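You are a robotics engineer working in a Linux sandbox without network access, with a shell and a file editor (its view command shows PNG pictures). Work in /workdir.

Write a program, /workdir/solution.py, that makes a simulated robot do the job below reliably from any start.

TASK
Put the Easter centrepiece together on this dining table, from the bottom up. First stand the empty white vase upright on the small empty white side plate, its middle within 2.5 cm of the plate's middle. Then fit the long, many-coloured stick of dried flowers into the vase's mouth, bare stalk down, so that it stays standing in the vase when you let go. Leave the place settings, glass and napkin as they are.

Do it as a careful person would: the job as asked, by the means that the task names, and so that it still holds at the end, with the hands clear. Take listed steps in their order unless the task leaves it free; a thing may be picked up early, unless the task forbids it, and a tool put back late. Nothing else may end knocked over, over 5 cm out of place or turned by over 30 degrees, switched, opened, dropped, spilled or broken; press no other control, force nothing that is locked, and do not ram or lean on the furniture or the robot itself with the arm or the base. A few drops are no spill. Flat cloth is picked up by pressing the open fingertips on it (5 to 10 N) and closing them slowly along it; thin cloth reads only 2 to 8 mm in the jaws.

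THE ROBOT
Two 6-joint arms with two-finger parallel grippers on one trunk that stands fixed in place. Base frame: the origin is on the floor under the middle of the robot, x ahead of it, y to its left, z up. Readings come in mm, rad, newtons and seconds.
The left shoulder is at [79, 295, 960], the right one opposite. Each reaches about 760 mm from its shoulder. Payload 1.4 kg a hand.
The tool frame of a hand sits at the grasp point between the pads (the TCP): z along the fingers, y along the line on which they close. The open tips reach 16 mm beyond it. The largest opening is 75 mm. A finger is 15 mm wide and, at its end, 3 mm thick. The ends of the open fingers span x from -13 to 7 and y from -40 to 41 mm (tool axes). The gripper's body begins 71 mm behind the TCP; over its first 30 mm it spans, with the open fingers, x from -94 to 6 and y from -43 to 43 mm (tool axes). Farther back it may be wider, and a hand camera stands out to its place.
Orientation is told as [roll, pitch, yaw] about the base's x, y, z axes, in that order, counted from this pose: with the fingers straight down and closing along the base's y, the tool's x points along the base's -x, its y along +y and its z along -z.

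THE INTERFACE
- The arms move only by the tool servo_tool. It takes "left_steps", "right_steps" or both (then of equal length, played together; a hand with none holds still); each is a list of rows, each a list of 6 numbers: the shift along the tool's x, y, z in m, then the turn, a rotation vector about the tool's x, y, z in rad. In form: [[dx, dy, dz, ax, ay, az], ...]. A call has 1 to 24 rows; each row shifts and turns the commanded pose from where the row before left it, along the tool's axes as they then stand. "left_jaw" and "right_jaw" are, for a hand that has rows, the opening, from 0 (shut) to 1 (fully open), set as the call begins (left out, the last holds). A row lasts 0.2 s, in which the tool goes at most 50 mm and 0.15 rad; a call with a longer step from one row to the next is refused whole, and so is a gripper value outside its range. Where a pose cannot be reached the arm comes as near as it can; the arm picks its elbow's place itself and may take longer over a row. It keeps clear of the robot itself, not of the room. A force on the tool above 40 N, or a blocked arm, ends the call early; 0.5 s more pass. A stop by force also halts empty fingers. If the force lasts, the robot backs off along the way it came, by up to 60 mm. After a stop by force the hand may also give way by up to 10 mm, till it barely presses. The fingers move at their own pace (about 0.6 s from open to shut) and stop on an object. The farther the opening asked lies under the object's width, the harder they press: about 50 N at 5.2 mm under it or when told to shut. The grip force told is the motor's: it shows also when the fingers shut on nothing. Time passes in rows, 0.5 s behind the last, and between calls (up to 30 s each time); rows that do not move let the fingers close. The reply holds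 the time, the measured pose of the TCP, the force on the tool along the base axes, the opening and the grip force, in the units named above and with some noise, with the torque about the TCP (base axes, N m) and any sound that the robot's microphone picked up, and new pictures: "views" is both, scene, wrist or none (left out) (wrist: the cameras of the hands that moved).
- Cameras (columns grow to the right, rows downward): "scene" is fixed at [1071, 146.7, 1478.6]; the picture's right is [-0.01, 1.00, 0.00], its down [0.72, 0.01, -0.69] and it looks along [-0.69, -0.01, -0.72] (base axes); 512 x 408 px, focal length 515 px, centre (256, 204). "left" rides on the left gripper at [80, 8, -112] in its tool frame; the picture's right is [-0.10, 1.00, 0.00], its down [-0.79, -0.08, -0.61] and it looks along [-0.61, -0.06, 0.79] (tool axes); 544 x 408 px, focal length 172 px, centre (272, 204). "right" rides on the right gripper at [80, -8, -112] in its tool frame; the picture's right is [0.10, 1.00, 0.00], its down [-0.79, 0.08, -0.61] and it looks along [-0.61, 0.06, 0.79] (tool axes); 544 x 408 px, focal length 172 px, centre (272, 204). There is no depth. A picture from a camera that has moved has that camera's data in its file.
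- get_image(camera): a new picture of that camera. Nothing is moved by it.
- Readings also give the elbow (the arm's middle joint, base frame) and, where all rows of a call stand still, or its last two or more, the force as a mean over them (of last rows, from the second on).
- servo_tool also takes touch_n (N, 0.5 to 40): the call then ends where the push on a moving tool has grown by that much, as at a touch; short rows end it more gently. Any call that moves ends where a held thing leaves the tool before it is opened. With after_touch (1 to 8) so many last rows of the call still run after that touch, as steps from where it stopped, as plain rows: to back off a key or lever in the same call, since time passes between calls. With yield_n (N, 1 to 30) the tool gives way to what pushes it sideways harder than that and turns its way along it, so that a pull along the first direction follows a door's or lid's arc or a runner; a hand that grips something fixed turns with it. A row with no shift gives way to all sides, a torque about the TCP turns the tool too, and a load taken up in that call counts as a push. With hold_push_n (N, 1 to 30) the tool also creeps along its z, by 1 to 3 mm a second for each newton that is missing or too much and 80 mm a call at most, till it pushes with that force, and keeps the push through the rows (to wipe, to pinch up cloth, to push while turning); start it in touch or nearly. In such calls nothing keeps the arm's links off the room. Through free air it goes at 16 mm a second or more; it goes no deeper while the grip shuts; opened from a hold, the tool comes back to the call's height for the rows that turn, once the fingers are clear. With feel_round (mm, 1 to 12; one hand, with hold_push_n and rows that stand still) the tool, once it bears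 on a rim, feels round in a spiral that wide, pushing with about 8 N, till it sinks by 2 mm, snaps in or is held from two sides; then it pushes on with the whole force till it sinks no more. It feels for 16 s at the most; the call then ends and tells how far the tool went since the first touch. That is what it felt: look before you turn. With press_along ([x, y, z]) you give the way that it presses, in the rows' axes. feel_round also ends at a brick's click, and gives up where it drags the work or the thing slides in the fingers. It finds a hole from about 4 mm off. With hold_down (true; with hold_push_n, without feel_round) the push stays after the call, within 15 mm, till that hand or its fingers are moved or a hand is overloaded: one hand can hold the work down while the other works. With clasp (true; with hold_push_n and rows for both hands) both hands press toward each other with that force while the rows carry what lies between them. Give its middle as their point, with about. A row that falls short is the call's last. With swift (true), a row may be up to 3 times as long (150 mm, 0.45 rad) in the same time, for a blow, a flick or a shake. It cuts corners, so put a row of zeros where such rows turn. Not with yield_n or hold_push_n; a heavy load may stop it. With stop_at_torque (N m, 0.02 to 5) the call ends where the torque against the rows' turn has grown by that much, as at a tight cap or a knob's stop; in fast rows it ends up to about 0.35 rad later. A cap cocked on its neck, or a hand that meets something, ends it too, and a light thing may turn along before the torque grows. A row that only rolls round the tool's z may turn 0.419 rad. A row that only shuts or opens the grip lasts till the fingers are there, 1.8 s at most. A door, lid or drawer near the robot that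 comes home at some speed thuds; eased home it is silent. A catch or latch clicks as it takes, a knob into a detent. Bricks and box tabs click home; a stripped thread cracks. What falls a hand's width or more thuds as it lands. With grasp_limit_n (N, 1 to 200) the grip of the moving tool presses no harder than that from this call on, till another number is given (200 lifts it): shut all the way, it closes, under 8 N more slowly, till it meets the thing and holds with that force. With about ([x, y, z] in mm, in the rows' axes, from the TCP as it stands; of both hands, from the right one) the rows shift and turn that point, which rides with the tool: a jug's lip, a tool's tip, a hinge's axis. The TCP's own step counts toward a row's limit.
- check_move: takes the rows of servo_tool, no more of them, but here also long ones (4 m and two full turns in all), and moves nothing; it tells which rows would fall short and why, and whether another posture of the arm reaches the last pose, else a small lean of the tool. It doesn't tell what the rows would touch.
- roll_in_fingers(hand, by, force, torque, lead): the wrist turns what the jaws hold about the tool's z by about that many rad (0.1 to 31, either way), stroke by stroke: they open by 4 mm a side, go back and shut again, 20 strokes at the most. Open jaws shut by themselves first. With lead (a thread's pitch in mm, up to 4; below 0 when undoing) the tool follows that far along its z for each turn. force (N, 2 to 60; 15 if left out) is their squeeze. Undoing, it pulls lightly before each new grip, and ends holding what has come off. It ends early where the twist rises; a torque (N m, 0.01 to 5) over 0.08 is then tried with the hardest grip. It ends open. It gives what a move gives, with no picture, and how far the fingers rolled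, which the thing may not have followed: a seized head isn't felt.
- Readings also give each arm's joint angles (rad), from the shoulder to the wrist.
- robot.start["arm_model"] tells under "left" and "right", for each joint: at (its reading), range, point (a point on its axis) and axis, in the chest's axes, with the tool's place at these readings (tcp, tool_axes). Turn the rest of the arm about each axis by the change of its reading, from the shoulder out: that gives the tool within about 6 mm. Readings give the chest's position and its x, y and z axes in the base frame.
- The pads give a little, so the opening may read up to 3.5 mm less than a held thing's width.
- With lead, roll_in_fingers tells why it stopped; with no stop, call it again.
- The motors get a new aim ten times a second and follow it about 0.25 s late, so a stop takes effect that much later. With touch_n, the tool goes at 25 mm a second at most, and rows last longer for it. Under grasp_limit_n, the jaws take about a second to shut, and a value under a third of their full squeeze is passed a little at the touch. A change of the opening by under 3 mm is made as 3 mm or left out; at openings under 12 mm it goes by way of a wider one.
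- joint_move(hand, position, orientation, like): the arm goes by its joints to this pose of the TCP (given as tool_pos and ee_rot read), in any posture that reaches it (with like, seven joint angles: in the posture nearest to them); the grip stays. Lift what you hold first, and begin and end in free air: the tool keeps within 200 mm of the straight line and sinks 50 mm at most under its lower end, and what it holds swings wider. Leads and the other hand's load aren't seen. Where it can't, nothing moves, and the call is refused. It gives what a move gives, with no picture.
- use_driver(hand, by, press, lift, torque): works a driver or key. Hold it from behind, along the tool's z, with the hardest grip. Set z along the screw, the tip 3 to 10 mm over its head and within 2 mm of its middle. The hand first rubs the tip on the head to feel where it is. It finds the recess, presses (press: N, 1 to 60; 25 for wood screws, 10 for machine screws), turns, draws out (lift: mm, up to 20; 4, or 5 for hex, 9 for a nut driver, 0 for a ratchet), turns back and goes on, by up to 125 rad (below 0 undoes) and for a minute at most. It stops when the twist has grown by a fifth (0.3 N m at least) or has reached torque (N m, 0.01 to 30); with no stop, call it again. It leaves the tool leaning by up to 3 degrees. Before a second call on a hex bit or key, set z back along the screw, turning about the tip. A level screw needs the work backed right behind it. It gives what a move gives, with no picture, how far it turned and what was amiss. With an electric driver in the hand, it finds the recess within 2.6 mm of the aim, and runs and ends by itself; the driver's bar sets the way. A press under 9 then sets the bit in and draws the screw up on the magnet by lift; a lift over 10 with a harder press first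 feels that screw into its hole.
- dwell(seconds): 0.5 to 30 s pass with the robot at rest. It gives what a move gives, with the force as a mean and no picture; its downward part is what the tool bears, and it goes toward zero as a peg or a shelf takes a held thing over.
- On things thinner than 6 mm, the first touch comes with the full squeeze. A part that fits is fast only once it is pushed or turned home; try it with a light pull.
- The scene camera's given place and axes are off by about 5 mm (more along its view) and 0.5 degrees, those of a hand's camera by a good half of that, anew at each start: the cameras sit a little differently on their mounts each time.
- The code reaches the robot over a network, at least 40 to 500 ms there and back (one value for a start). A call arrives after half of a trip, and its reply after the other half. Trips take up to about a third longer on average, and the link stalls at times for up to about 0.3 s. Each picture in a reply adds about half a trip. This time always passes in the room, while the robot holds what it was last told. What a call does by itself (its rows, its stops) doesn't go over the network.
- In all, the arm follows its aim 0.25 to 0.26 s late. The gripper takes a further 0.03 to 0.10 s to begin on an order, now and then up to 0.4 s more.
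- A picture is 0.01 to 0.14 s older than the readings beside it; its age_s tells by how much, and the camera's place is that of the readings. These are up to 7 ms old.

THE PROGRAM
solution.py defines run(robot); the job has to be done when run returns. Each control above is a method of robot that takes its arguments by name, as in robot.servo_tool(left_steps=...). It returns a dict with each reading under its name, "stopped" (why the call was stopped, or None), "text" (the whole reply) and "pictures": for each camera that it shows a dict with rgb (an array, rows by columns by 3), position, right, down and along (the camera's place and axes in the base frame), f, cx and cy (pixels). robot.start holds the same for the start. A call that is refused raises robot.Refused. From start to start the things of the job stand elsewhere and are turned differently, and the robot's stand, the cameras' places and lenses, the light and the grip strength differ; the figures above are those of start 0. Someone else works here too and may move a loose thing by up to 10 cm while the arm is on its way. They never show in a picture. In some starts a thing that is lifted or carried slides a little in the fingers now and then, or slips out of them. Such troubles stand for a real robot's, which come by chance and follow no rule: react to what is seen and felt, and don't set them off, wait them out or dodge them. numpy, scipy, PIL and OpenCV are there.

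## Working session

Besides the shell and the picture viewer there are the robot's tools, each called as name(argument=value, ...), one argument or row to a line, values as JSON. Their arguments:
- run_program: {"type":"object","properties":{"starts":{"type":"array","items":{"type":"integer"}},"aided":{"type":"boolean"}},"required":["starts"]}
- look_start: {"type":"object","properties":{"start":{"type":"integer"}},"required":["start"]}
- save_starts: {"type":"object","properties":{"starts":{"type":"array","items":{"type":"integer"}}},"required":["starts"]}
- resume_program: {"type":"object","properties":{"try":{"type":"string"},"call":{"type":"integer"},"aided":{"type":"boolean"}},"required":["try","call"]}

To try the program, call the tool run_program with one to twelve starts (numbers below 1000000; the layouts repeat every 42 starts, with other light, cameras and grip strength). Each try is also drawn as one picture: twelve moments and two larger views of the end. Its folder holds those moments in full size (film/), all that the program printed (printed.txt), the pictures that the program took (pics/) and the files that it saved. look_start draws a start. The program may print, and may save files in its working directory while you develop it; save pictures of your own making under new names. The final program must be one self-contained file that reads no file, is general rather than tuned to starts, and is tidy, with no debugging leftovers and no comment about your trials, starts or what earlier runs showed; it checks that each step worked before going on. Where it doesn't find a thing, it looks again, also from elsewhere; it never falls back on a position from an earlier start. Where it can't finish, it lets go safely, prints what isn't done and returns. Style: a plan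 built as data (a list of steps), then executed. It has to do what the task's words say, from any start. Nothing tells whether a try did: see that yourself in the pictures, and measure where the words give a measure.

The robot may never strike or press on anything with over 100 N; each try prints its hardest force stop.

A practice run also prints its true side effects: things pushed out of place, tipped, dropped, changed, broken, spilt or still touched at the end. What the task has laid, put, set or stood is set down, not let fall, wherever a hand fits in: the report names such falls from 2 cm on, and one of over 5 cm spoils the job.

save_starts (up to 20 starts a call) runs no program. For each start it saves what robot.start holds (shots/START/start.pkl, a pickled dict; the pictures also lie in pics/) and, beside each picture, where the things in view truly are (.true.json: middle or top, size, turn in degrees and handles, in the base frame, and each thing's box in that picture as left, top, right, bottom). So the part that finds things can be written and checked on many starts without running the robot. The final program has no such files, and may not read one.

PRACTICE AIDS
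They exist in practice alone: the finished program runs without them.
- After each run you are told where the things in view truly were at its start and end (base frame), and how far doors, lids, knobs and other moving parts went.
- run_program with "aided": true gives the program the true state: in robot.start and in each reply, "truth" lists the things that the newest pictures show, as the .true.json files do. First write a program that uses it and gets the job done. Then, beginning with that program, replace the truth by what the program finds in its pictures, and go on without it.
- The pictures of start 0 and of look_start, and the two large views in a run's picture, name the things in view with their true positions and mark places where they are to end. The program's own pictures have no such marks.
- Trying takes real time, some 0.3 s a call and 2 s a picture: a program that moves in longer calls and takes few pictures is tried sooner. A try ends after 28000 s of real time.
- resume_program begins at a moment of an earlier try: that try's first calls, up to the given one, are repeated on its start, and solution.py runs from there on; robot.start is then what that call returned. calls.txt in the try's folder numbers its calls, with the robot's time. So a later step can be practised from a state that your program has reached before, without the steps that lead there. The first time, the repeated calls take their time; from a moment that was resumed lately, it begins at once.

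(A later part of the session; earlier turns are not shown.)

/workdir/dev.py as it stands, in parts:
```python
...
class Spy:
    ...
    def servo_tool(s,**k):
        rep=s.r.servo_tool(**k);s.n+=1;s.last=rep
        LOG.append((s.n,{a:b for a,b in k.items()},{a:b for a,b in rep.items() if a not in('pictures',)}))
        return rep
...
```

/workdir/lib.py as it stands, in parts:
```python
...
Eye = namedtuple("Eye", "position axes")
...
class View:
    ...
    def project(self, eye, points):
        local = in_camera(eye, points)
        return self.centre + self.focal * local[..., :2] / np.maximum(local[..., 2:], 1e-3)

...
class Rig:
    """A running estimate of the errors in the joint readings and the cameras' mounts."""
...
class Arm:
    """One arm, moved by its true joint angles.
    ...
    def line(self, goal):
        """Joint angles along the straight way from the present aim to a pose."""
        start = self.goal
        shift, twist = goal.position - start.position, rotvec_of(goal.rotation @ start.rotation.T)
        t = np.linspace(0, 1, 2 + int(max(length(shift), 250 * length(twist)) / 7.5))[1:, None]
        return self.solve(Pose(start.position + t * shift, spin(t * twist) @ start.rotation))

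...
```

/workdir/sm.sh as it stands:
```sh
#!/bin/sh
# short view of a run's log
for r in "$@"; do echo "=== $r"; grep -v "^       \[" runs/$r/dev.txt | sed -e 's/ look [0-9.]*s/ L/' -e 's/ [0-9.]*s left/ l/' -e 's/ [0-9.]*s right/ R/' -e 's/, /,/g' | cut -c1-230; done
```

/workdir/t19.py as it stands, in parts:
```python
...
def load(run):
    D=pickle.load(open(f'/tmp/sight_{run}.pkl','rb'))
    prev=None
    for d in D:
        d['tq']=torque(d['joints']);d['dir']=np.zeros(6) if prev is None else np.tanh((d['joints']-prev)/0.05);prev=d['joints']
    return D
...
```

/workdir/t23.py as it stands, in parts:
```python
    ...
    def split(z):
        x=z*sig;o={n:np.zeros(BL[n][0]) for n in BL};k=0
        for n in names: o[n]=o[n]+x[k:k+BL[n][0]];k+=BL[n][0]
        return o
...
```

```bash
cd /workdir && ./sm.sh 020_start9; cat runs/020_start9/printed.txt | tail
```

```text
=== 020_start9
#1 t=1 L plate 0.90 [566,-54,768] err [7,10,0] | stick 0.73 [508,20,776] err [8,8,0] | vase 0.73 [726,192,820] err [2,5,0] 
#4 t=14 L plate 0.91 [564,-62,768] err [5,2,0] | stick 0.65 [505,13,776] err [5,1,0] | vase 0.75 [726,187,820] err [2,0,0] 
#4 t=14 survey [475,26] 139 0.37 [0.21] [444.0,45.0,837.0] [[510,324,1051],[409,-287,931]]
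#6 t=23 L plate 0.90 [562,-62,768] err [3,2,0] | stick 0.71 [501,12,776] err [1,0,0] | vase 0.71 [725,185,820] err [1,-2,0] 
#8 t=27 L plate 0.91 [563,-62,768] err [4,2,0] | stick 0.72 [500,12,776] err [0,0,0] | vase 0.57 [724,186,820] err [0,-1,0] 
#10 t=32 approach l tcp [722,138,861] miss [-1,-1,0] q [-0.24,1.11,0.88,0.21,-0.05,-0.04] w 52.2 g 0.0 F [-4.0,1.5,1.1]
       hold [89,45,49] [-0.81,0.0,-0.59] tilt 54
#12 t=35 close_on l tcp [724,141,862] miss [2,2,1] q [-0.24,1.11,0.87,0.21,-0.04,-0.04] w 13.3 g 54.4 F [-6.3,0.6,1.6]
#15 t=39 L plate 0.92 [563,-62,768] err [4,2,0] | stick 0.73 [500,12,776] err [0,0,0] 
       HELD [0.55 0.47 0.3 ] [ 0.04 -0.   -0.03] [-0. -2.  2.  1.  0. -3.] depth 18 w 12.6 tilt 3 [709,188,842] err [3,2,0] 2 [780.0,905.0]
#15 t=39 lift_vase l tcp [707,146,886] miss [-3,2,-12] q [-0.24,1.0,0.95,0.28,-0.05,-0.04] w 12.6 g 54.3 F [9.1,-1.4,-4.6]
#20 t=51 L plate 0.74 [562,-62,768] err [3,2,0] | stick 0.72 [502,14,776] err [2,2,0] 
       HELD [0.6  0.42 0.26] [-0.01 -0.    0.01] [-1. -1. -1.  3. -1.  0.] depth 19 w 12.6 tilt 1 [565,-63,863] err [3,2,2] 1 [799.0,922.0]
#20 t=51 carry_vase l tcp [559,-107,903] miss [1,0,1] q [-0.78,0.92,1.04,0.29,0.35,0.21] w 12.6 g 54.3 F [-6.3,5.6,-5.0]
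#26 t=61 release l tcp [557,-106,865] miss [1,-1,3] q [-0.77,0.95,1.15,0.15,0.33,0.22] w 51.4 g 0.0 F [2.2,-3.8,2.2]
#29 t=64 L plate 0.69 [561,-62,768] err [2,2,0] | stick 0.72 [501,14,776] err [1,2,0] | vase 0.71 [564,-64,826] err [2,0,2] tilt 2/0 
#31 t=73 L plate 0.69 [561,-62,768] err [2,2,0] | stick 0.72 [501,13,776] err [1,1,0] | vase 0.77 [564,-63,826] err [2,1,2] tilt 2/0 
#31 t=73 survey [475,26] 139 0.37 [0.21] [444.0,45.0,837.0] [[404,269,920],[407,-287,932]]
#34 t=87 L plate 0.70 [560,-62,768] err [1,2,0] | stick 0.73 [500,13,776] err [0,1,0] | vase 0.71 [564,-63,825] err [2,1,1] tilt 1/0 
#36 t=91 L plate 0.72 [560,-62,768] err [1,2,0] | stick 0.74 [500,13,776] err [0,1,0] | vase 0.64 [564,-62,825] err [2,2,1] tilt 1/0 
#38 t=95 approach l tcp [418,-67,785] miss [-1,-1,0] q [-1.02,1.08,1.1,0.87,0.38,-1.32] w 45.5 g 0.1 F [-2.6,3.9,3.4]
       hold [272,0,109] [-0.94,0.0,-0.34] tilt 22
#40 t=99 close_on l tcp [418,-67,783] miss [0,-2,-1] q [-1.02,1.08,1.11,0.86,0.38,-1.32] w 27.4 g 2.9 F [-0.6,1.3,1.0]
#45 t=105 release l tcp [443,-49,787] miss [3,-5,1] q [-0.96,1.04,1.17,0.79,0.38,-1.39] w 46.2 g 0.0 F [2.5,-4.9,0.1]
#48 t=109 L plate 0.66 [559,-62,768] err [0,2,0] | stick 0.73 [519,36,776] err [0,1,0] | vase 0.74 [563,-63,825] err [1,1,1] tilt 2/0 
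#51 t=122 L plate 0.71 [560,-61,768] err [1,3,0] | stick 0.73 [519,36,776] err [0,1,0] | vase 0.78 [563,-63,825] err [1,1,1] tilt 2/0 
#51 t=122 survey [475,26] 139 0.37 [0.21] [444.0,45.0,837.0] [[398,269,926],[407,-286,931]]
#53 t=130 L plate 0.70 [559,-61,768] err [0,3,0] | stick 0.66 [519,36,776] err [0,1,0] | vase 0.77 [563,-63,825] err [1,1,1] tilt 2/0 
#55 t=135 L plate 0.70 [559,-61,768] err [0,3,0] | stick 0.58 [519,36,776] err [0,1,0] | vase 0.74 [562,-62,826] err [0,2,2] tilt 2/0 
#57 t=140 approach l tcp [546,70,788] miss [1,2,0] q [-0.3,1.07,1.1,0.73,-0.31,1.09] w 45.9 g 0.0 F [0.3,0.5,1.0]
       hold [-138,0,-11] [0.98,0.0,0.17] tilt 22
#59 t=143 close_on l tcp [546,69,788] miss [1,1,0] q [-0.3,1.07,1.11,0.73,-0.32,1.09] w 24.8 g 3.8 F [-1.3,0.9,1.2]
#64 t=150 release l tcp [577,100,788] miss [1,0,0] q [-0.22,1.21,0.81,0.91,-0.33,1.01] w 45.9 g 0.1 F [-1.1,0.1,0.5]
#67 t=153 L plate 0.71 [559,-60,768] err [0,4,0] | stick 0.68 [546,66,776] err [-1,1,0] | vase 0.71 [563,-62,825] err [1,2,1] tilt 1/0 
#69 t=161 L plate 0.73 [559,-60,768] err [0,4,0] | stick 0.79 [546,67,776] err [-1,2,0] | vase 0.78 [562,-62,825] err [0,2,1] tilt 1/0 
#69 t=161 survey [475,26] 139 0.37 [0.21] [444.0,45.0,837.0] [[405,264,927],[407,-285,930]]
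#71 t=170 L plate 0.68 [558,-61,768] err [-1,3,0] | stick 0.70 [545,67,776] err [-2,2,0] | vase 0.74 [562,-61,826] err [0,3,2] tilt 2/0 
#73 t=175 L plate 0.62 [558,-60,768] err [-1,4,0] | stick 0.55 [546,67,776] err [-1,2,0] | vase 0.74 [561,-62,826] err [-1,2,2] tilt 2/0 
#77 t=181 approach l tcp [532,57,792] miss [0,-3,4] q [-0.32,1.05,1.15,0.7,-0.33,1.11] w 45.9 g 0.1 F [-2.4,1.4,5.1]
       hold [-193,0,-21] [0.98,0.0,0.17] tilt 23
#79 t=185 close_on l tcp [533,56,792] miss [1,-4,4] q [-0.31,1.05,1.16,0.7,-0.33,1.11] w 23.7 g 4.4 F [-0.1,0.1,5.5]
#84 t=193 release l tcp [586,110,793] miss [0,-3,4] q [-0.19,1.28,0.68,0.98,-0.35,0.97] w 45.5 g 0.2 F [0.0,0.5,-0.5]
#87 t=197 L plate 0.71 [558,-59,768] err [-1,5,0] | stick 0.81 [598,118,776] err [-4,2,0] | vase 0.74 [562,-61,825] err [0,3,1] tilt 2/0 
#89 t=205 L plate 0.72 [558,-59,768] err [-1,5,0] | stick 0.80 [599,118,776] err [-3,2,0] | vase 0.76 [562,-61,825] err [0,3,1] tilt 2/0 
#89 t=205 survey [475,26] 139 0.37 [0.21] [444.0,45.0,837.0] [[417,272,965],[407,-285,930]]
#91 t=214 L plate 0.70 [558,-59,768] err [-1,5,0] | stick 0.70 [598,119,776] err [-4,3,0] | vase 0.80 [561,-62,825] err [-1,2,1] tilt 1/0 
#93 t=219 L plate 0.71 [558,-59,768] err [-1,5,0] | stick 0.59 [599,120,776] err [-3,4,0] | vase 0.75 [561,-61,826] err [-1,3,2] tilt 2/0 
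#97 t=225 approach l tcp [632,158,794] miss [0,0,6] q [-0.21,1.1,1.03,0.54,0.11,1.02] w 45.9 g 0.4 F [-12.4,3.7,7.0]
       hold [-117,0,57] [0.94,0.0,-0.34] tilt 28
#99 t=229 close_on l tcp [640,156,791] miss [9,-2,4] q [-0.21,1.11,1.05,0.47,0.1,1.02] w 25.5 g 1.6 F [-5.9,2.3,3.8]
#104 t=236 release l tcp [680,195,795] miss [5,-5,6] q [-0.12,1.32,0.61,0.69,0.05,0.95] w 46.2 g 0.2 F [-3.8,0.0,1.3]
#107 t=240 L plate 0.74 [557,-59,768] err [-2,5,0] | stick 0.74 [638,155,776] err [-5,4,0] | vase 0.77 [561,-61,825] err [-1,3,1] tilt 2/0 
#109 t=248 L plate 0.73 [557,-59,768] err [-2,5,0] | stick 0.82 [638,155,776] err [-5,4,0] | vase 0.74 [561,-60,826] err [-1,4,2] tilt 3/0 
#109 t=248 survey [475,26] 139 0.37 [0.21] [444.0,45.0,837.0] [[437,305,971],[407,-284,929]]
#111 t=256 L plate 0.74 [557,-59,768] err [-2,5,0] | stick 0.71 [639,156,776] err [-4,5,0] | vase 0.77 [560,-60,826] err [-2,4,2] tilt 2/0 
#113 t=260 L plate 0.74 [557,-59,768] err [-2,5,0] | stick 0.65 [639,156,776] err [-4,5,0] | vase 0.78 [561,-61,825] err [-1,3,1] tilt 2/0 
#117 t=267 approach l tcp [629,153,795] miss [-1,0,7] q [-0.21,1.1,1.03,0.53,0.1,1.01] w 52.2 g 0.8 F [-10.7,2.1,8.9]
       hold [-171,0,77] [0.94,0.0,-0.34] tilt 28
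#120 t=273 close_on l tcp [643,152,790] miss [12,-2,3] q [-0.21,1.12,1.03,0.46,0.1,1.01] w 20.4 g 5.1 F [-1.2,0.1,4.5]
#125 t=278 L plate 0.73 [557,-58,768] err [-2,6,0] | vase 0.77 [560,-60,826] err [-2,4,2] tilt 2/0 
       HELD [0.35 0.32 0.29] [-0.    0.01  0.01] [ 5.  1.  2. -1. -0. -3.] s 183 w 20.4 tilt 89 [645,166,865] err [-4,5,-2] 6 [848.0,886.0]
#125 t=278 lift_stick l tcp [640,167,882] miss [-1,2,-3] q [-0.18,1.06,0.74,0.87,0.09,0.99] w 20.4 g 6.1 F [0.8,-0.8,-1.1]
#129 t=295 L plate 0.74 [557,-59,768] err [-2,5,0] | vase 0.77 [561,-60,825] err [-1,4,1] tilt 2/0 
       HELD [0.33 0.12 0.24] [-0.    0.14 -0.  ] [-0.  1.  3. -4.  4. -3.] s 184 w 20.4 tilt 16 [535,-31,1094] err [7,10,13] 98 [902.0,1260.0]
#129 t=295 raise_stick_over_vase l tcp [516,-39,1095] miss [0,0,-6] q [-0.94,0.99,0.62,1.03,1.21,-1.89] w 20.4 g 5.3 F [-2.3,5.9,-0.9]
   SETBACK the pose is out of reach
#139 t=322 back_out l tcp [605,159,875] miss [-1,2,-3] q [-0.22,0.9,1.06,0.71,0.11,1.02] w 51.4 g 0.0 F [3.4,0.4,-1.4]
#140 t=323 L plate 0.73 [557,-59,768] err [-2,5,0] | stick 0.59 [638,159,776] err [-6,4,0] | vase 0.78 [560,-60,825] err [-2,4,1] tilt 2/0 
#142 t=332 L plate 0.73 [557,-58,768] err [-2,6,0] | stick 0.81 [638,159,776] err [-6,4,0] | vase 0.76 [561,-60,826] err [-1,4,2] tilt 2/0 
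#142 t=332 survey [475,26] 139 0.37 [0.21] [444.0,45.0,837.0] [[409,276,985],[406,-284,929]]
#145 t=345 L plate 0.68 [558,-58,768] err [-1,6,0] | stick 0.69 [637,160,776] err [-7,5,0] | vase 0.76 [561,-60,825] err [-1,4,1] tilt 2/0 
#147 t=349 L plate 0.66 [557,-58,768] err [-2,6,0] | stick 0.64 [637,159,776] err [-7,4,0] | vase 0.75 [560,-60,826] err [-2,4,2] tilt 2/0 
#151 t=356 approach l tcp [612,142,788] miss [-4,1,4] q [-0.36,1.12,1.0,0.81,0.08,-2.02] w 51.8 g 2.1 F [3.0,-4.3,8.4]
       hold [202,0,45] [-0.98,0.0,-0.17] tilt 13
#153 t=360 close_on l tcp [629,137,787] miss [13,-4,3] q [-0.36,1.14,0.99,0.72,0.08,-2.03] w 24.8 g 2.2 F [-2.7,1.3,3.0]
#157 t=366 close_on l tcp [630,136,788] miss [14,-5,4] q [-0.36,1.14,0.99,0.71,0.08,-2.03] w 23.7 g 3.5 F [-4.0,1.0,0.9]
#162 t=371 L plate 0.67 [557,-58,768] err [-2,6,0] | vase 0.72 [561,-60,826] err [-1,4,2] tilt 2/0 
       HELD [0.4  0.35 0.27] [-0.    0.01  0.01] [-6.  0.  5. -2.  4.  0.] s 201 w 23.7 tilt 91 [633,158,877] err [-5,5,-1] 4 [860.0,895.0]
#162 t=371 lift_stick l tcp [614,145,891] miss [0,1,2] q [-0.36,1.02,0.78,1.1,0.07,-2.03] w 23.7 g 3.2 F [-0.2,0.3,-1.5]
#166 t=385 L plate 0.72 [556,-58,768] err [-3,6,0] | vase 0.78 [560,-60,826] err [-2,4,2] tilt 2/0 
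       HELD [0.23 0.15 0.18] [ 0.   -0.07 -0.  ] [  1.  -0.   1. -16.  -1.   2.] s 203 w 23.7 tilt 9 [567,-40,1097] err [0,8,10] 86 [908.0,1266.0]
#166 t=385 raise_stick_over_vase l tcp [553,-36,1122] miss [-1,-3,-5] q [-0.72,0.6,1.03,0.34,0.64,0.41] w 23.7 g 3.4 F [2.6,-2.8,0.5]
#169 t=392 L plate 0.73 [556,-58,768] err [-3,6,0] | vase 0.74 [560,-59,826] err [-2,5,2] tilt 2/0 
       HELD [0.38 0.13 0.19] [-0.    0.04 -0.01] [ 0.  0.  2. -1. -3. -1.] s 203 w 23.7 tilt 20 [582,-36,1008] err [-3,5,6] 80 [828.0,1177.0]
#172 t=400 release l tcp [584,-16,959] miss [0,0,-1] q [-0.59,0.72,1.34,0.07,0.39,0.61] w 74.4 g 0.0 F [-3.2,1.5,0.0]
#174 t=403 L plate 0.74 [556,-58,768] err [-3,6,0] | stick 0.40 [595,-20,927] err [-2,4,1] | vase 0.76 [560,-60,826] err [-2,4,2] tilt 2/0 
#177 t=412 L plate 0.73 [557,-58,768] err [-2,6,0] | stick 0.41 [593,-21,921] err [-4,3,-5] | vase 0.78 [561,-60,825] err [-1,4,1] tilt 2/0 
#177 t=412 survey [475,26] 139 0.37 [0.21] [444.0,45.0,837.0] [[432,263,950],[422,-266,933]]
Setback: the pose is out of reach
```

View /workdir/runs/020_start9/film.png

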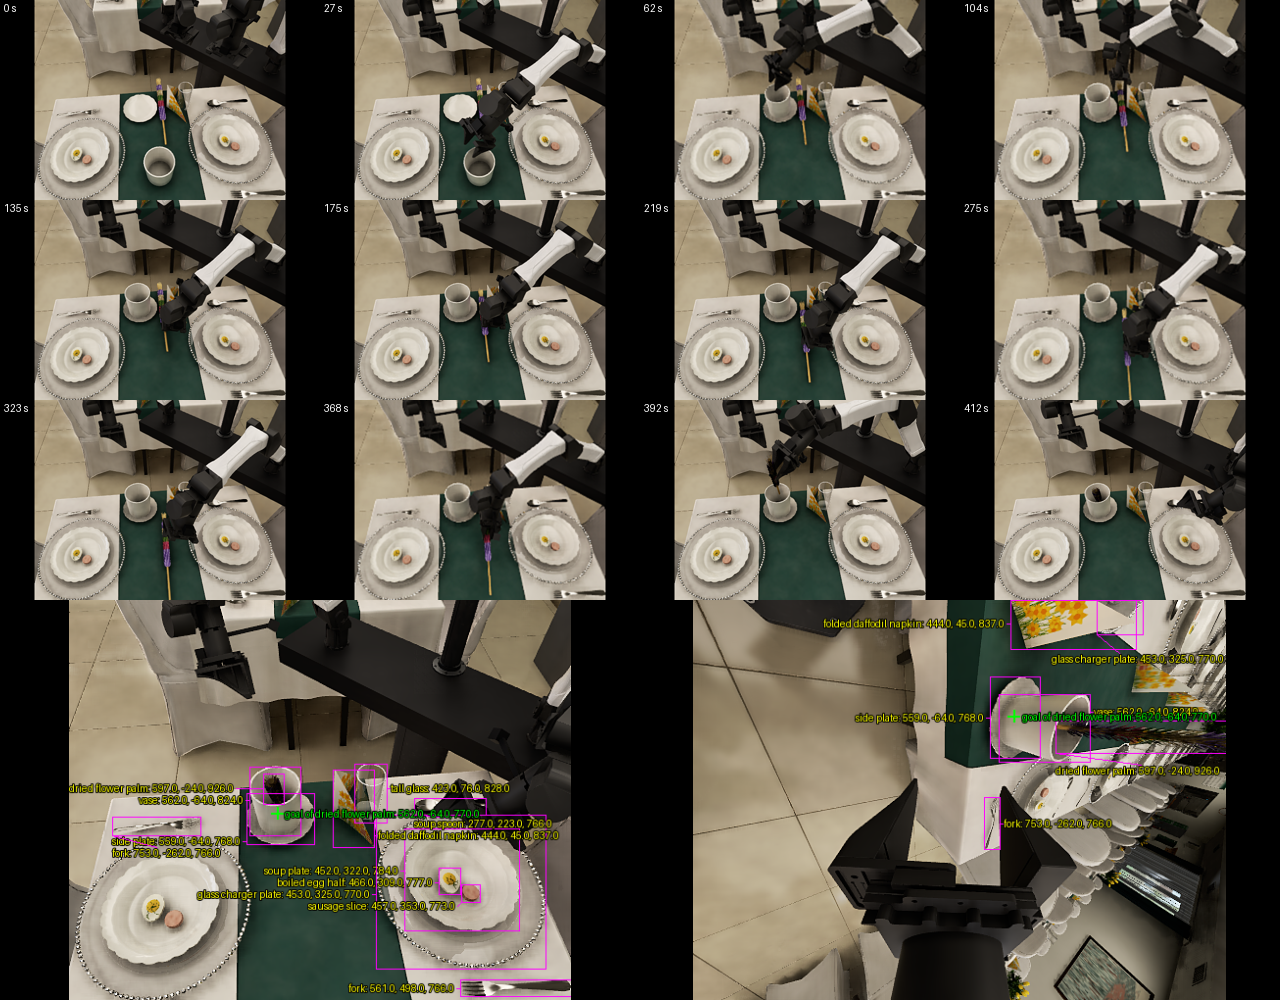

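```bash
cd /workdir && cat t33.py; python3 t33.py 020_start9 36 45 | cut -c1-200; python3 t33.py 020_start9 55 60 | cut -c1-200; python3 t33.py 020_start9 73 80 | cut -c1-200;  python3 t33.py 020_start9 93 125 | cut -c1-200; ls runs/020_start9/pics | tail -70 | head -30
```

```text
import pickle,sys,numpy as np
run,a,b=sys.argv[1],int(sys.argv[2]),int(sys.argv[3])
for n,k,r in pickle.load(open(f'runs/{run}/log.pkl','rb')):
    if a<=n<=b:
        s='left' if 'left_steps' in k else 'right'
        rows=np.array(k[s+'_steps']);t=[x for x in r.get('truth',[]) if 'palm' in x['name']]
        print(n,r['clock'],s[0],len(rows),np.round(rows[:,:3].sum(0)*1000).astype(int),'jaw %.0f'%(75*k.get(s+'_jaw',-1)),k.get('grasp_limit_n',''),r[s+'_tool_pos'],r[s+'_width'],r[s+'_finger_force'],r[s+'_contact_force'],(r['stopped'] or '')[:50],t and (t[0]['centre'],t[0]['yaw'],t[0]['foot_top_z']),[l for l in r['text'].split('\n') if 'sound' in l or 'hear' in l or 'thud' in l])
36 90.9 l 1 [0 0 0] jaw -75  [406.8, -79.2, 830.1] 45.5 0.1 [-1.8, 1.1, 1.1]  ([500.0, 12.0, 775.0], -135.0, [760.0, 791.0]) []
37 93.8 l 2 [-1 -2 10] jaw 46  [409.3, -77.0, 820.0] 45.5 0.0 [-2.0, 1.6, 1.4]  ([500.0, 12.0, 775.0], -135.0, [760.0, 791.0]) []
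38 95.4 l 5 [-7 -5 31] jaw 46  [413.1, -76.7, 789.0] 45.5 0.1 [-2.6, 3.9, 3.4]  ([500.0, 12.0, 775.0], -135.0, [760.0, 791.0]) []
39 98.1 l 6 [0 0 0] jaw 0 2.5 [413.3, -77.3, 787.8] 27.4 3.4 [-1.0, 2.4, 1.1]  ([500.0, 12.0, 776.0], -135.0, [760.0, 791.0]) []
40 98.9 l 1 [0 0 0] jaw 0  [413.3, -77.3, 787.8] 27.4 2.9 [-0.6, 1.3, 1.0]  ([500.0, 12.0, 776.0], -135.0, [760.0, 791.0]) []
41 99.9 l 2 [  4   3 -11] jaw 0  [413.0, -75.9, 788.6] 27.4 3.0 [-1.5, 2.5, -0.1]  ([499.0, 13.0, 776.0], -135.0, [760.0, 792.0]) []
42 101.5 l 5 [29  5  7] jaw 0  [434.2, -53.5, 789.7] 27.4 2.5 [2.1, -6.5, -1.8]  ([519.0, 35.0, 776.0], -135.0, [759.0, 793.0]) []
43 102.4 l 2 [-2 -4  7] jaw 0  [434.0, -53.4, 788.8] 27.4 3.5 [3.0, -8.2, 1.1]  ([519.0, 35.0, 776.0], -135.0, [759.0, 793.0]) []
44 104.4 l 6 [0 0 0] jaw 46 200 [438.3, -58.7, 791.5] 46.2 0.0 [2.5, -4.1, -0.5]  ([519.0, 35.0, 776.0], -135.0, [760.0, 791.0]) []
45 105.2 l 1 [0 0 0] jaw 46  [438.3, -58.7, 791.5] 46.2 0.0 [2.5, -4.9, 0.1]  ([519.0, 35.0, 776.0], -135.0, [760.0, 791.0]) []
55 134.9 l 1 [0 0 0] jaw -75  [541.2, 64.9, 829.4] 45.9 0.0 [1.0, 0.6, 2.7]  ([519.0, 35.0, 776.0], -135.0, [760.0, 791.0]) []
56 137.9 l 2 [0 1 8] jaw 46  [541.8, 64.1, 820.5] 45.9 0.1 [-2.0, 1.4, 0.4]  ([519.0, 35.0, 776.0], -135.0, [760.0, 791.0]) []
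57 139.5 l 5 [-2  8 31] jaw 46  [545.0, 60.0, 788.3] 45.9 0.0 [0.3, 0.5, 1.0]  ([519.0, 35.0, 776.0], -135.0, [760.0, 791.0]) []
58 142.5 l 6 [0 0 0] jaw 0 2.5 [545.1, 59.0, 787.9] 24.8 4.1 [-1.0, 0.6, 1.8]  ([519.0, 35.0, 776.0], -135.0, [760.0, 791.0]) []
59 143.2 l 1 [0 0 0] jaw 0  [545.1, 59.0, 787.9] 24.8 3.8 [-1.3, 0.9, 1.2]  ([519.0, 35.0, 776.0], -135.0, [760.0, 791.0]) []
60 144.2 l 2 [  1  -5 -11] jaw 0  [542.7, 59.1, 788.8] 24.8 2.8 [-3.2, 1.7, -0.7]  ([517.0, 35.0, 776.0], -135.0, [760.0, 792.0]) []
73 174.7 l 1 [0 0 0] jaw -75  [529.1, 54.5, 830.8] 45.9 0.0 [-0.1, -0.4, 2.1]  ([547.0, 65.0, 776.0], -135.0, [760.0, 791.0]) []
74 178.0 l 2 [-2 -1  6] jaw 46  [531.0, 54.1, 818.8] 45.9 0.0 [-3.3, 0.9, 1.1]  ([547.0, 65.0, 776.0], -135.0, [760.0, 791.0]) []
75 179.8 l 6 [-1 10 33] jaw 46  [531.5, 49.0, 792.3] 45.9 0.1 [-8.9, 3.3, 3.5]  ([547.0, 65.0, 776.0], -135.0, [760.0, 791.0]) []
76 180.6 l 1 [-2  1  5] jaw 46  [533.2, 46.4, 791.4] 45.9 0.1 [-6.5, 3.1, 3.8]  ([547.0, 65.0, 776.0], -135.0, [760.0, 791.0]) []
77 181.3 l 1 [-2  4  3] jaw 46  [532.7, 46.0, 790.8] 45.9 0.1 [-2.4, 1.4, 5.1]  ([547.0, 65.0, 776.0], -135.0, [760.0, 791.0]) []
78 184.3 l 6 [0 0 0] jaw 0 2.5 [533.9, 45.6, 791.3] 23.7 4.1 [-0.7, 0.6, 4.8]  ([551.0, 62.0, 776.0], -135.0, [759.0, 793.0]) []
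79 185.1 l 1 [0 0 0] jaw 0  [533.9, 45.6, 791.3] 23.7 4.4 [-0.1, 0.1, 5.5]  ([551.0, 62.0, 776.0], -135.0, [759.0, 793.0]) []
80 186.2 l 3 [  5 -10 -19] jaw 0  [533.0, 45.4, 793.0] 23.7 4.2 [10.3, -1.6, -1.3]  ([550.0, 62.0, 776.0], -135.0, [759.0, 793.0]) []
93 218.8 l 1 [0 0 0] jaw -75  [628.6, 146.8, 826.6] 45.5 0.0 [0.7, -0.6, 2.3]  ([602.0, 116.0, 776.0], -136.0, [760.0, 791.0]) []
94 222.0 l 2 [-2 -4  8] jaw 46  [634.4, 146.7, 817.3] 45.5 0.0 [-11.6, 2.8, 0.9]  ([602.0, 116.0, 776.0], -136.0, [760.0, 791.0]) []
95 223.6 l 5 [ 7  9 31] jaw 46  [639.8, 148.3, 790.7] 45.9 0.4 [-14.0, 2.3, 3.9]  ([602.0, 116.0, 776.0], -136.0, [760.0, 791.0]) []
96 224.4 l 1 [2 3 6] jaw 46  [640.3, 148.1, 790.2] 45.9 0.0 [-4.9, 0.8, 4.7]  ([602.0, 116.0, 776.0], -136.0, [760.0, 791.0]) []
97 225.2 l 1 [2 3 5] jaw 46  [640.5, 148.3, 789.8] 45.9 0.4 [-12.4, 3.7, 7.0]  ([602.0, 116.0, 776.0], -136.0, [760.0, 791.0]) []
98 228.3 l 6 [0 0 0] jaw 0 2.5 [648.7, 146.9, 787.6] 25.5 1.7 [-5.1, 1.4, 3.9]  ([608.0, 111.0, 776.0], -137.0, [760.0, 792.0]) []
99 229.1 l 1 [0 0 0] jaw 0  [648.7, 146.9, 787.6] 25.5 1.6 [-5.9, 2.3, 3.8]  ([608.0, 111.0, 776.0], -137.0, [760.0, 792.0]) []
100 230.3 l 3 [ -7  -8 -20] jaw 0  [646.3, 146.2, 789.4] 25.5 1.9 [6.4, -1.7, -2.4]  ([606.0, 111.0, 776.0], -137.0, [759.0, 792.0]) []
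101 232.7 l 9 [-53   4  28] jaw 0  [680.8, 189.0, 788.4] 25.5 2.6 [-6.7, 0.7, 1.5]  ([639.0, 151.0, 776.0], -136.0, [759.0, 793.0]) []
102 233.4 l 1 [1 1 5] jaw 0  [686.3, 188.8, 787.6] 25.5 2.6 [-0.4, -0.8, 2.1]  ([643.0, 151.0, 776.0], -137.0, [759.0, 792.0]) []
103 235.4 l 6 [0 0 0] jaw 46 200 [689.3, 186.0, 792.1] 46.2 0.0 [-4.8, 0.8, 1.1]  ([643.0, 151.0, 776.0], -137.0, [760.0, 791.0]) []
104 236.2 l 1 [0 0 0] jaw 46  [689.3, 186.0, 792.1] 46.2 0.2 [-3.8, 0.0, 1.3]  ([643.0, 151.0, 776.0], -137.0, [760.0, 791.0]) []
105 237.6 l 4 [-11 -15 -49] jaw 46  [671.3, 189.2, 822.5] 46.6 0.0 [-4.6, 0.6, -1.2]  ([643.0, 151.0, 776.0], -137.0, [760.0, 791.0]) []
106 239.2 l 5 [-15 -18 -56] jaw 46  [660.8, 189.1, 877.1] 46.6 0.0 [10.5, -0.8, -0.2]  ([643.0, 151.0, 776.0], -137.0, [760.0, 791.0]) []
107 240.0 l 1 [0 0 0] jaw -75  [660.7, 189.1, 876.8] 46.6 0.1 [3.6, -0.1, -1.2]  ([643.0, 151.0, 776.0], -137.0, [760.0, 791.0]) []
108 247.1 l 20 [  53  154 -195] jaw 75  [443.5, 302.7, 959.8] 75.1 0.0 [3.5, 0.4, 1.3]  ([643.0, 151.0, 776.0], -137.0, [760.0, 791.0]) []
109 248.1 l 1 [0 0 0] jaw -75  [443.5, 302.7, 959.7] 75.1 0.1 [3.2, 0.3, 1.2]  ([643.0, 151.0, 776.0], -137.0, [760.0, 791.0]) []
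110 255.3 l 20 [  11 -161  188] jaw 52  [613.6, 142.1, 876.5] 52.2 0.1 [-9.6, 2.9, -0.8]  ([643.0, 151.0, 776.0], -137.0, [760.0, 791.0]) []
111 256.0 l 1 [0 0 0] jaw -75  [613.4, 141.3, 876.1] 52.2 0.0 [-5.9, 3.2, -0.8]  ([643.0, 151.0, 776.0], -137.0, [760.0, 791.0]) []
112 259.7 l 4 [ 7 15 56] jaw 52  [629.2, 144.3, 819.4] 52.2 0.0 [-8.6, 1.9, 1.7]  ([643.0, 151.0, 776.0], -137.0, [760.0, 791.0]) []
113 260.5 l 1 [0 0 0] jaw -75  [629.2, 144.3, 819.5] 52.2 0.1 [-4.5, 1.2, 0.6]  ([643.0, 151.0, 776.0], -137.0, [760.0, 791.0]) []
114 263.6 l 1 [0 0 6] jaw 52  [634.1, 143.7, 814.4] 52.2 0.1 [-12.4, 2.8, 0.9]  ([643.0, 151.0, 776.0], -137.0, [760.0, 791.0]) []
115 265.1 l 5 [ 8  9 30] jaw 52  [638.7, 144.2, 791.8] 52.2 1.0 [-10.6, 2.2, 4.0]  ([643.0, 151.0, 776.0], -137.0, [760.0, 791.0]) []
116 266.1 l 2 [2 3 7] jaw 52  [638.9, 144.7, 790.9] 52.2 0.0 [-15.6, 2.7, 7.8]  ([643.0, 151.0, 776.0], -137.0, [760.0, 791.0]) []
117 266.9 l 1 [2 3 6] jaw 52  [639.0, 144.5, 790.5] 52.2 0.8 [-10.7, 2.1, 8.9]  ([643.0, 151.0, 776.0], -137.0, [760.0, 791.0]) []
118 270.9 l 6 [0 0 0] jaw 0 2.5 [651.8, 143.9, 786.8] 21.1 14.4 [-7.6, 1.0, 4.5]  ([653.0, 147.0, 776.0], -138.0, [760.0, 792.0]) []
119 272.2 l 1 [0 0 0] jaw 0  [652.2, 143.1, 786.8] 20.4 5.6 [1.1, -0.6, 5.3]  ([653.0, 147.0, 776.0], -138.0, [760.0, 792.0]) []
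120 273.0 l 1 [0 0 0] jaw 0  [652.2, 143.2, 786.6] 20.4 5.1 [-1.2, 0.1, 4.5]  ([653.0, 147.0, 776.0], -138.0, [760.0, 792.0]) []
121 274.1 l 2 [-13   1 -14] jaw 0  [645.9, 156.1, 788.5] 20.4 5.4 [-13.7, 2.0, 1.9]  ([646.0, 159.0, 778.0], -138.0, [757.0, 798.0]) []
122 275.4 l 4 [-26 -29 -45] jaw 0  [649.8, 157.1, 825.9] 20.4 6.5 [5.0, -1.4, -2.8]  ([650.0, 160.0, 813.0], -137.0, [794.0, 832.0]) []
123 276.4 l 2 [ -9 -10 -22] jaw 0  [648.0, 158.3, 849.9] 20.4 5.8 [-0.2, -0.5, -2.5]  ([648.0, 161.0, 837.0], -137.0, [817.0, 857.0]) []
124 277.4 l 2 [ -9 -10 -23] jaw 0  [649.2, 158.6, 879.7] 20.4 5.9 [3.6, -1.7, -2.4]  ([649.0, 161.0, 867.0], -137.0, [848.0, 886.0]) []
125 278.1 l 1 [0 0 0] jaw -75  [649.3, 158.5, 879.7] 20.4 6.1 [0.8, -0.8, -1.1]  ([649.0, 161.0, 867.0], -137.0, [848.0, 886.0]) []
130_right.json
130_right.png
130_scene.json
130_scene.png
143_left.json
143_left.png
143_right.json
143_right.png
143_scene.json
143_scene.png
148_left.json
148_left.png
148_right.json
148_right.png
148_scene.json
148_scene.png
160_left.json
160_left.png
160_right.json
160_right.png
160_scene.json
160_scene.png
162_left.json
162_left.png
162_right.json
162_right.png
162_scene.json
162_scene.png
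165_left.json
165_left.png
```

```bash
cd /workdir && sed -n 113,120p runs/020_start9/calls.txt | cut -c1-200; cat devlib.py; cat > solution.py <<'E'
def run(robot):
    r=robot.servo_tool(left_steps=[[0]*6],right_steps=[[0]*6],views='both')
    print(r['text'])
E
```

```text
113 260.5 s servo_tool
114 263.6 s servo_tool
115 265.1 s servo_tool
116 266.1 s servo_tool
117 266.9 s servo_tool
118 270.9 s servo_tool
119 272.2 s servo_tool
120 273.0 s servo_tool
import numpy as np,pickle
from scipy.spatial.transform import Rotation as Rot
np.set_printoptions(precision=1,suppress=True,linewidth=170)
R0=np.diag([-1.,1,-1])
def rpy(r,p,y): return Rot.from_euler('xyz',[r,p,y]).as_matrix()@R0
def deg(r,p,y): return rpy(*np.radians([r,p,y]))
class H:
    def __init__(s,robot,side):
        s.robot=robot;s.side=side;s.last=robot.start;s.p,s.R=s.meas();s.log=[]
    def meas(s,r=None):
        r=r or s.last
        return np.array(r[s.side+'_tool_pos']),rpy(*r[s.side+'_ee_rot'])
    def rows(s,p,R,step=30,rstep=0.12):
        rv=Rot.from_matrix(s.R.T@R).as_rotvec(); n=max(1,int(np.ceil(max(np.linalg.norm(p-s.p)/step,np.linalg.norm(rv)/rstep))))
        out=[];Rc=s.R
        for i in range(n):
            out.append(list(Rc.T@(p-s.p)/n/1000)+list(rv/n));Rc=Rc@Rot.from_rotvec(rv/n).as_matrix()
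        return [[float(x) for x in r] for r in out]
    def go(s,p,R=None,jaw=None,views=None,step=30,rstep=0.12,still=0,tag='',**kw):
        p=np.array(p,float);R=s.R if R is None else R
        rows=s.rows(p,R,step,rstep)+[[0.]*6]*still
        while rows:
            a=dict(kw);a[s.side+'_steps']=rows[:24];rows=rows[24:]
            if jaw is not None:a[s.side+'_jaw']=jaw
            if views and not rows:a['views']=views
            r=s.robot.servo_tool(**a)
            if r['stopped']:break
        s.last=r;s.p,s.R=p,R
        s.report(tag)
        return r
    def report(s,tag=''):
        r=s.last;mp,mR=s.meas()
        print(f"{tag} t={r['clock']:.1f} cmd{s.p} err{mp-s.p} rot{np.degrees(Rot.from_matrix(mR@s.R.T).as_rotvec())} F{r[s.side+'_contact_force']} w={r[s.side+'_width']} g={r[s.side+'_finger_force']} stop={r['stopped']}")
        s.log.append((tag,s.p.copy(),s.R.copy(),r))
    def sync(s): s.p,s.R=s.meas()
```

resume_program(
  try="020_start9",
  call=117,
  aided=true,
)

```text
start 9: the program ran to its end; ended at 268 s after 1 calls; force stops 0; side effects: none; picture: runs/021_start9/film.png
truly, at the start (base frame, mm): vase middle [724.0, 187.0, 820.0], turned 48.0 degrees; side plate middle [559.0, -64.0, 768.0], turned 135.0 degrees; dried flower palm middle [500.0, 12.0, 775.0], turned -135.0 degrees; vase top [724.0, 187.0, 766.0], turned 48.0 degrees; soup spoon middle [277.0, 223.0, 766.0], turned -42.0 degrees; tall glass middle [423.0, 76.0, 828.0], turned 135.0 degrees; folded daffodil napkin middle [444.0, 45.0, 837.0], turned -133.0 degrees; soup plate middle [452.0, 322.0, 784.0], turned 126.0 degrees; boiled egg half middle [466.0, 309.0, 777.0], turned 39.0 degrees; glass charger plate middle [453.0, 325.0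, 770.0], turned -154.0 degrees; sausage slice middle [457.0, 353.0, 773.0], turned 135.0 degrees
truly, at the end (base frame, mm): vase middle [562.0, -64.0, 824.0], turned 38.0 degrees; side plate middle [559.0, -64.0, 768.0], turned 135.0 degrees; dried flower palm middle [643.0, 151.0, 776.0], turned -137.0 degrees; folded daffodil napkin middle [444.0, 45.0, 837.0], turned -133.0 degrees; tall glass middle [423.0, 76.0, 828.0], turned 135.0 degrees; boiled egg half middle [466.0, 309.0, 777.0], turned 39.0 degrees; soup plate middle [452.0, 322.0, 784.0], turned 126.0 degrees; glass charger plate middle [453.0, 325.0, 770.0], turned -154.0 degrees; sausage slice middle [457.0, 353.0, 773.0], turned 135.0 degrees; sausage slice middle [865.0, -57.0, 773.0], turned 135.0 degrees; glass charger plate middle [863.0, -85.0, 770.0], turned 118.0 degrees; soup plate middle [864.0, -84.0, 784.0], turned -70.0 degrees; fork middle [561.0, 498.0, 766.0], turned -48.0 degrees; soup spoon middle [277.0, 223.0, 766.0], turned -42.0 degrees; boiled egg half middle [877.0, -100.0, 777.0], turned 43.0 degrees; fork middle [753.0, -262.0, 766.0], turned 137.0 degrees
clock: 267.6
left_tool_pos: [639.2, 144.5, 790.8]
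left_ee_rot: [-0.44, -0.346, 0.928]
left_contact_force: [-10.8, 1.8, 9.1]
left_mean force: [-10.89, 1.95, 8.62]
left_wrist_torque: [0.12, 0.26, 0.16]
left_width: 52.2
left_finger_force: 0.9
left_joint angles: [0.23, 1.072, 0.0, 1.045, 0.483, 1.681, 1.049]
left_elbow: [304.9, 243.0, 1085.9]
right_tool_pos: [409.3, -287.9, 930.0]
right_ee_rot: [0.424, 0.117, -0.754]
right_contact_force: [-0.7, 0.2, -0.6]
right_mean force: [0.42, 0.41, 1.02]
right_wrist_torque: [-0.06, 0.03, -0.06]
right_width: 75.1
right_finger_force: 0.2
right_joint angles: [-0.225, 0.316, 0.0, 1.744, 0.955, 1.15, 0.581]
right_elbow: [160.0, -322.9, 1211.0]
left joints allow a turn about the tool's z of: [3.142, -0.873]
right joints allow a turn about the tool's z of: [1.396, -2.793]
chest position: [-0.3, 0.1, 959.9]
chest axes: [[1.0, 0.0, 0.0003], [0.0, 1.0, 0.0], [-0.0003, 0.0, 1.0]]
```

```bash
cd /workdir && ls runs/021_start9/pics runs/021_start9/film; python3 - <<'E'
from PIL import Image
import glob
f=sorted(glob.glob('runs/021_start9/pics/*.png'))[-3:]
print(f)
ims={x.split('_')[-1][:-4]:Image.open(x) for x in f}
a=ims['scene'].crop((180,200,380,400)).resize((700,700),Image.LANCZOS)
b=ims['left'].crop((150,100,400,350)).resize((700,700),Image.LANCZOS)
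o=Image.new('RGB',(1400,700));o.paste(a,(0,0));o.paste(b,(700,0));o.save('v/x.png')
E
```

```text
runs/021_start9/film:
00_0s.png
01_22s.png
02_39s.png
03_51s.png
04_72s.png
05_95s.png
06_117s.png
07_146s.png
08_180s.png
09_204s.png
10_247s.png
11_268s.png

runs/021_start9/pics:
148_left.json
148_left.png
148_right.json
148_right.png
148_scene.json
148_scene.png
['runs/021_start9/pics/148_left.png', 'runs/021_start9/pics/148_right.png', 'runs/021_start9/pics/148_scene.png']
```

View /workdir/v/x.png

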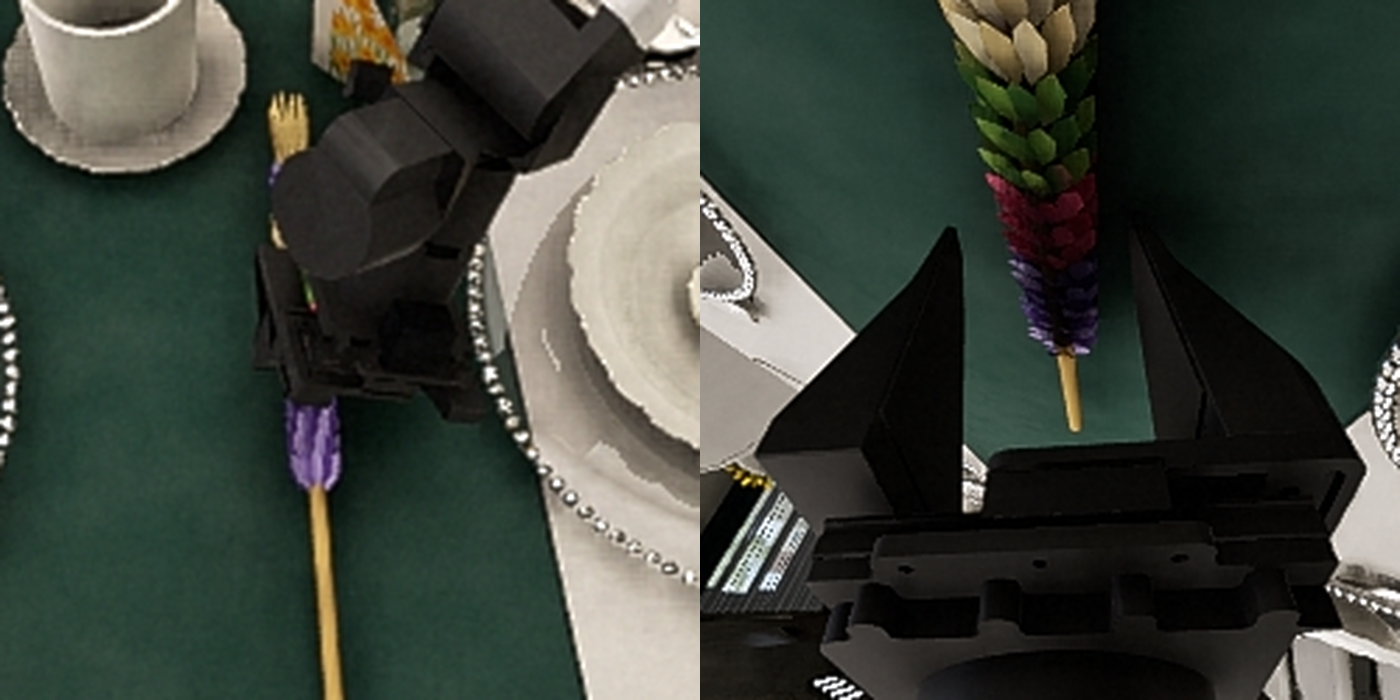

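```bash
cd /workdir && python3 - <<'E'
from PIL import Image,ImageDraw
import numpy as np,pickle,json
from lib import *
o=Image.new('RGB',(1500,1200));k=0
for n in (0,3,6,9,30,12):
  st=pickle.load(open(f'shots/{n}/start.pkl','rb'))
  for side in('left','right'):
    sh=st['pictures'][side]
    class R: start=st
    a=Arm(R,side,Rig())
    im=Image.fromarray((255*(np.asarray(sh['rgb'])/255.)**0.6).astype(np.uint8)).crop((172,150,372,270)).resize((500,300),Image.LANCZOS)
    d=ImageDraw.Draw(im)
    pts=np.array([[x,y,16] for x in (0,7) for y in(-37.5,37.5)],float)
    px=a.lens.project(Eye(a.mount.position[None],a.mount.axes[None]),pts[None])[0]
    for u,v in px:
        u=(u+.5-172)*2.5;v=(v+.5-150)*2.5;d.ellipse([u-1.5,v-1.5,u+1.5,v+1.5],fill='red')
    d.text((5,5),f'{n} {side} f={sh["f"]:.0f} {np.round(a.mount.position,1)} w={st[side+"_width"]}',fill='yellow')
    o.paste(im,(k%3*500,k//3*300));k+=1
o.save('v/x.png')
E
```

```text
(no output)
```

View /workdir/v/x.png

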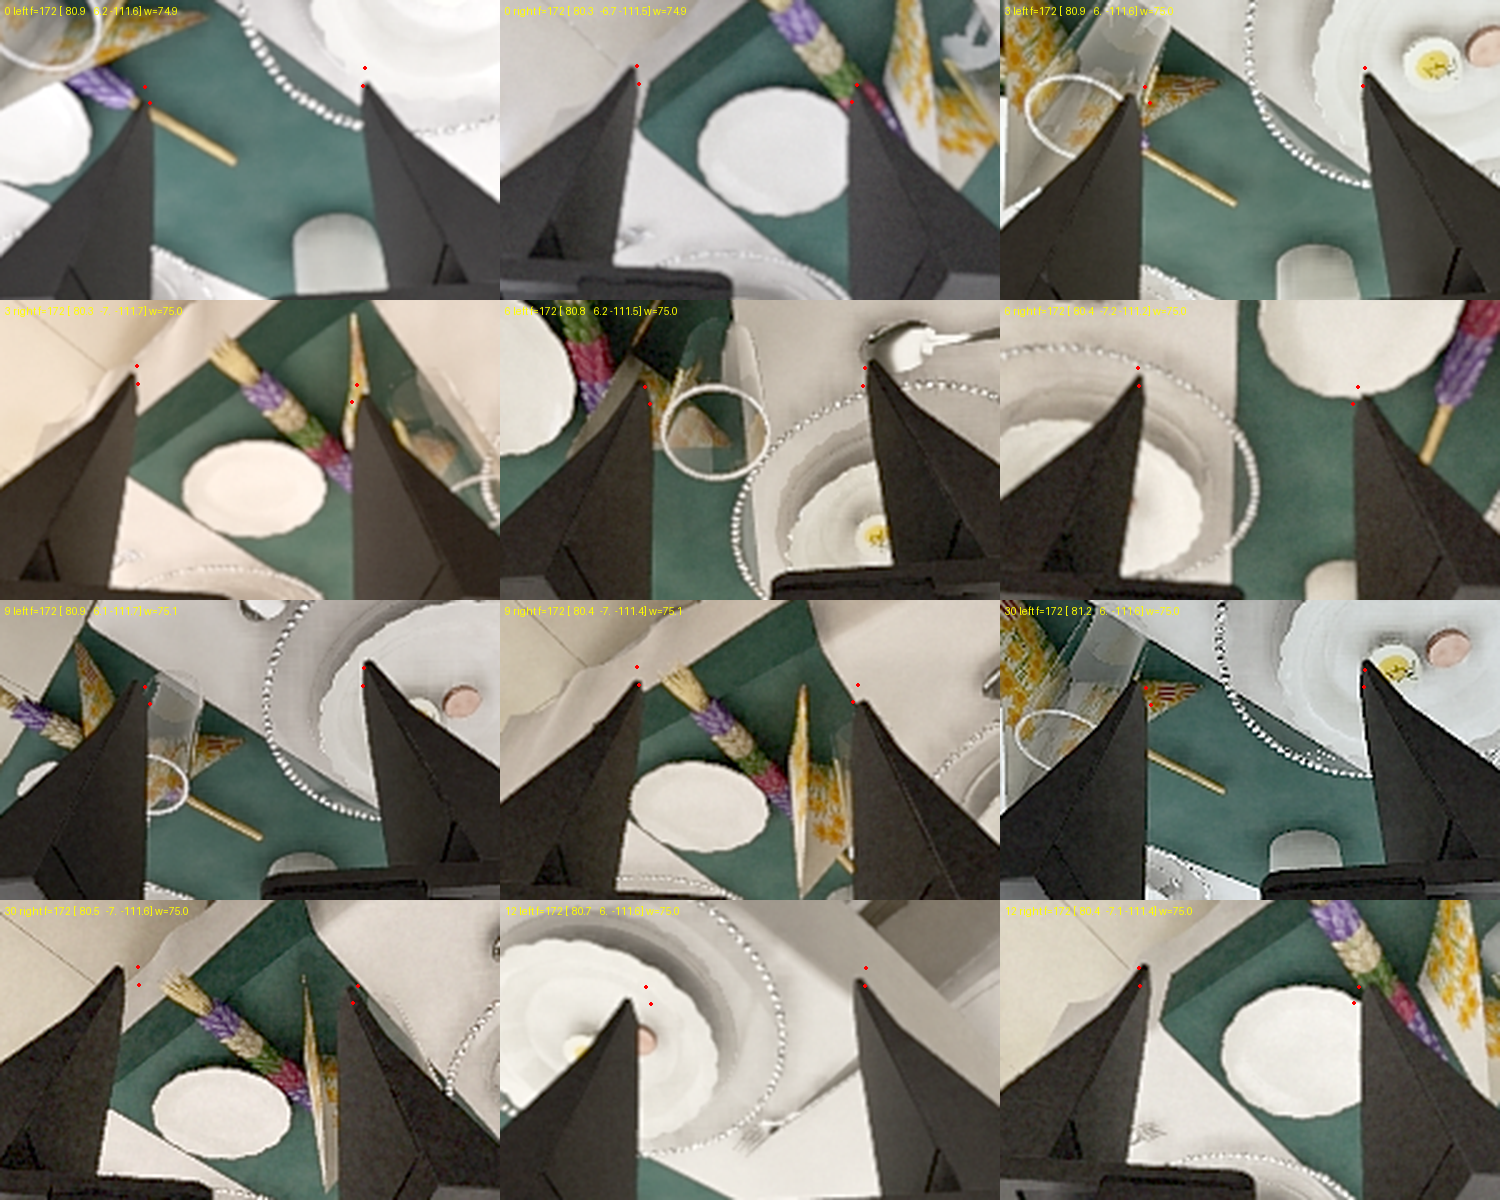

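```bash
cd /workdir && python3 - <<'E'
from PIL import Image,ImageDraw
import numpy as np,pickle,json
# mean of normalised start pictures: the gripper stays, the background averages out
ims=[]
for n in range(60):
  st=pickle.load(open(f'shots/{n}/start.pkl','rb'));ims.append(np.asarray(st['pictures']['left']['rgb']))
a=Image.fromarray((255*(ims[12]/255.)**0.5).astype(np.uint8)).crop((100,160,460,408)).resize((1440,992),Image.LANCZOS)
d=ImageDraw.Draw(a)
for u in range(100,460,20): d.line([((u+.5-100)*4,0),((u+.5-100)*4,8)],fill='red');d.text(((u-100)*4+4,8),str(u),fill='red')
for v in range(160,408,20): d.line([(0,(v+.5-160)*4),(8,(v+.5-160)*4)],fill='red');d.text((10,(v-160)*4),str(v),fill='red')
a.save('v/x.png')
E
```

```text
(no output)
```

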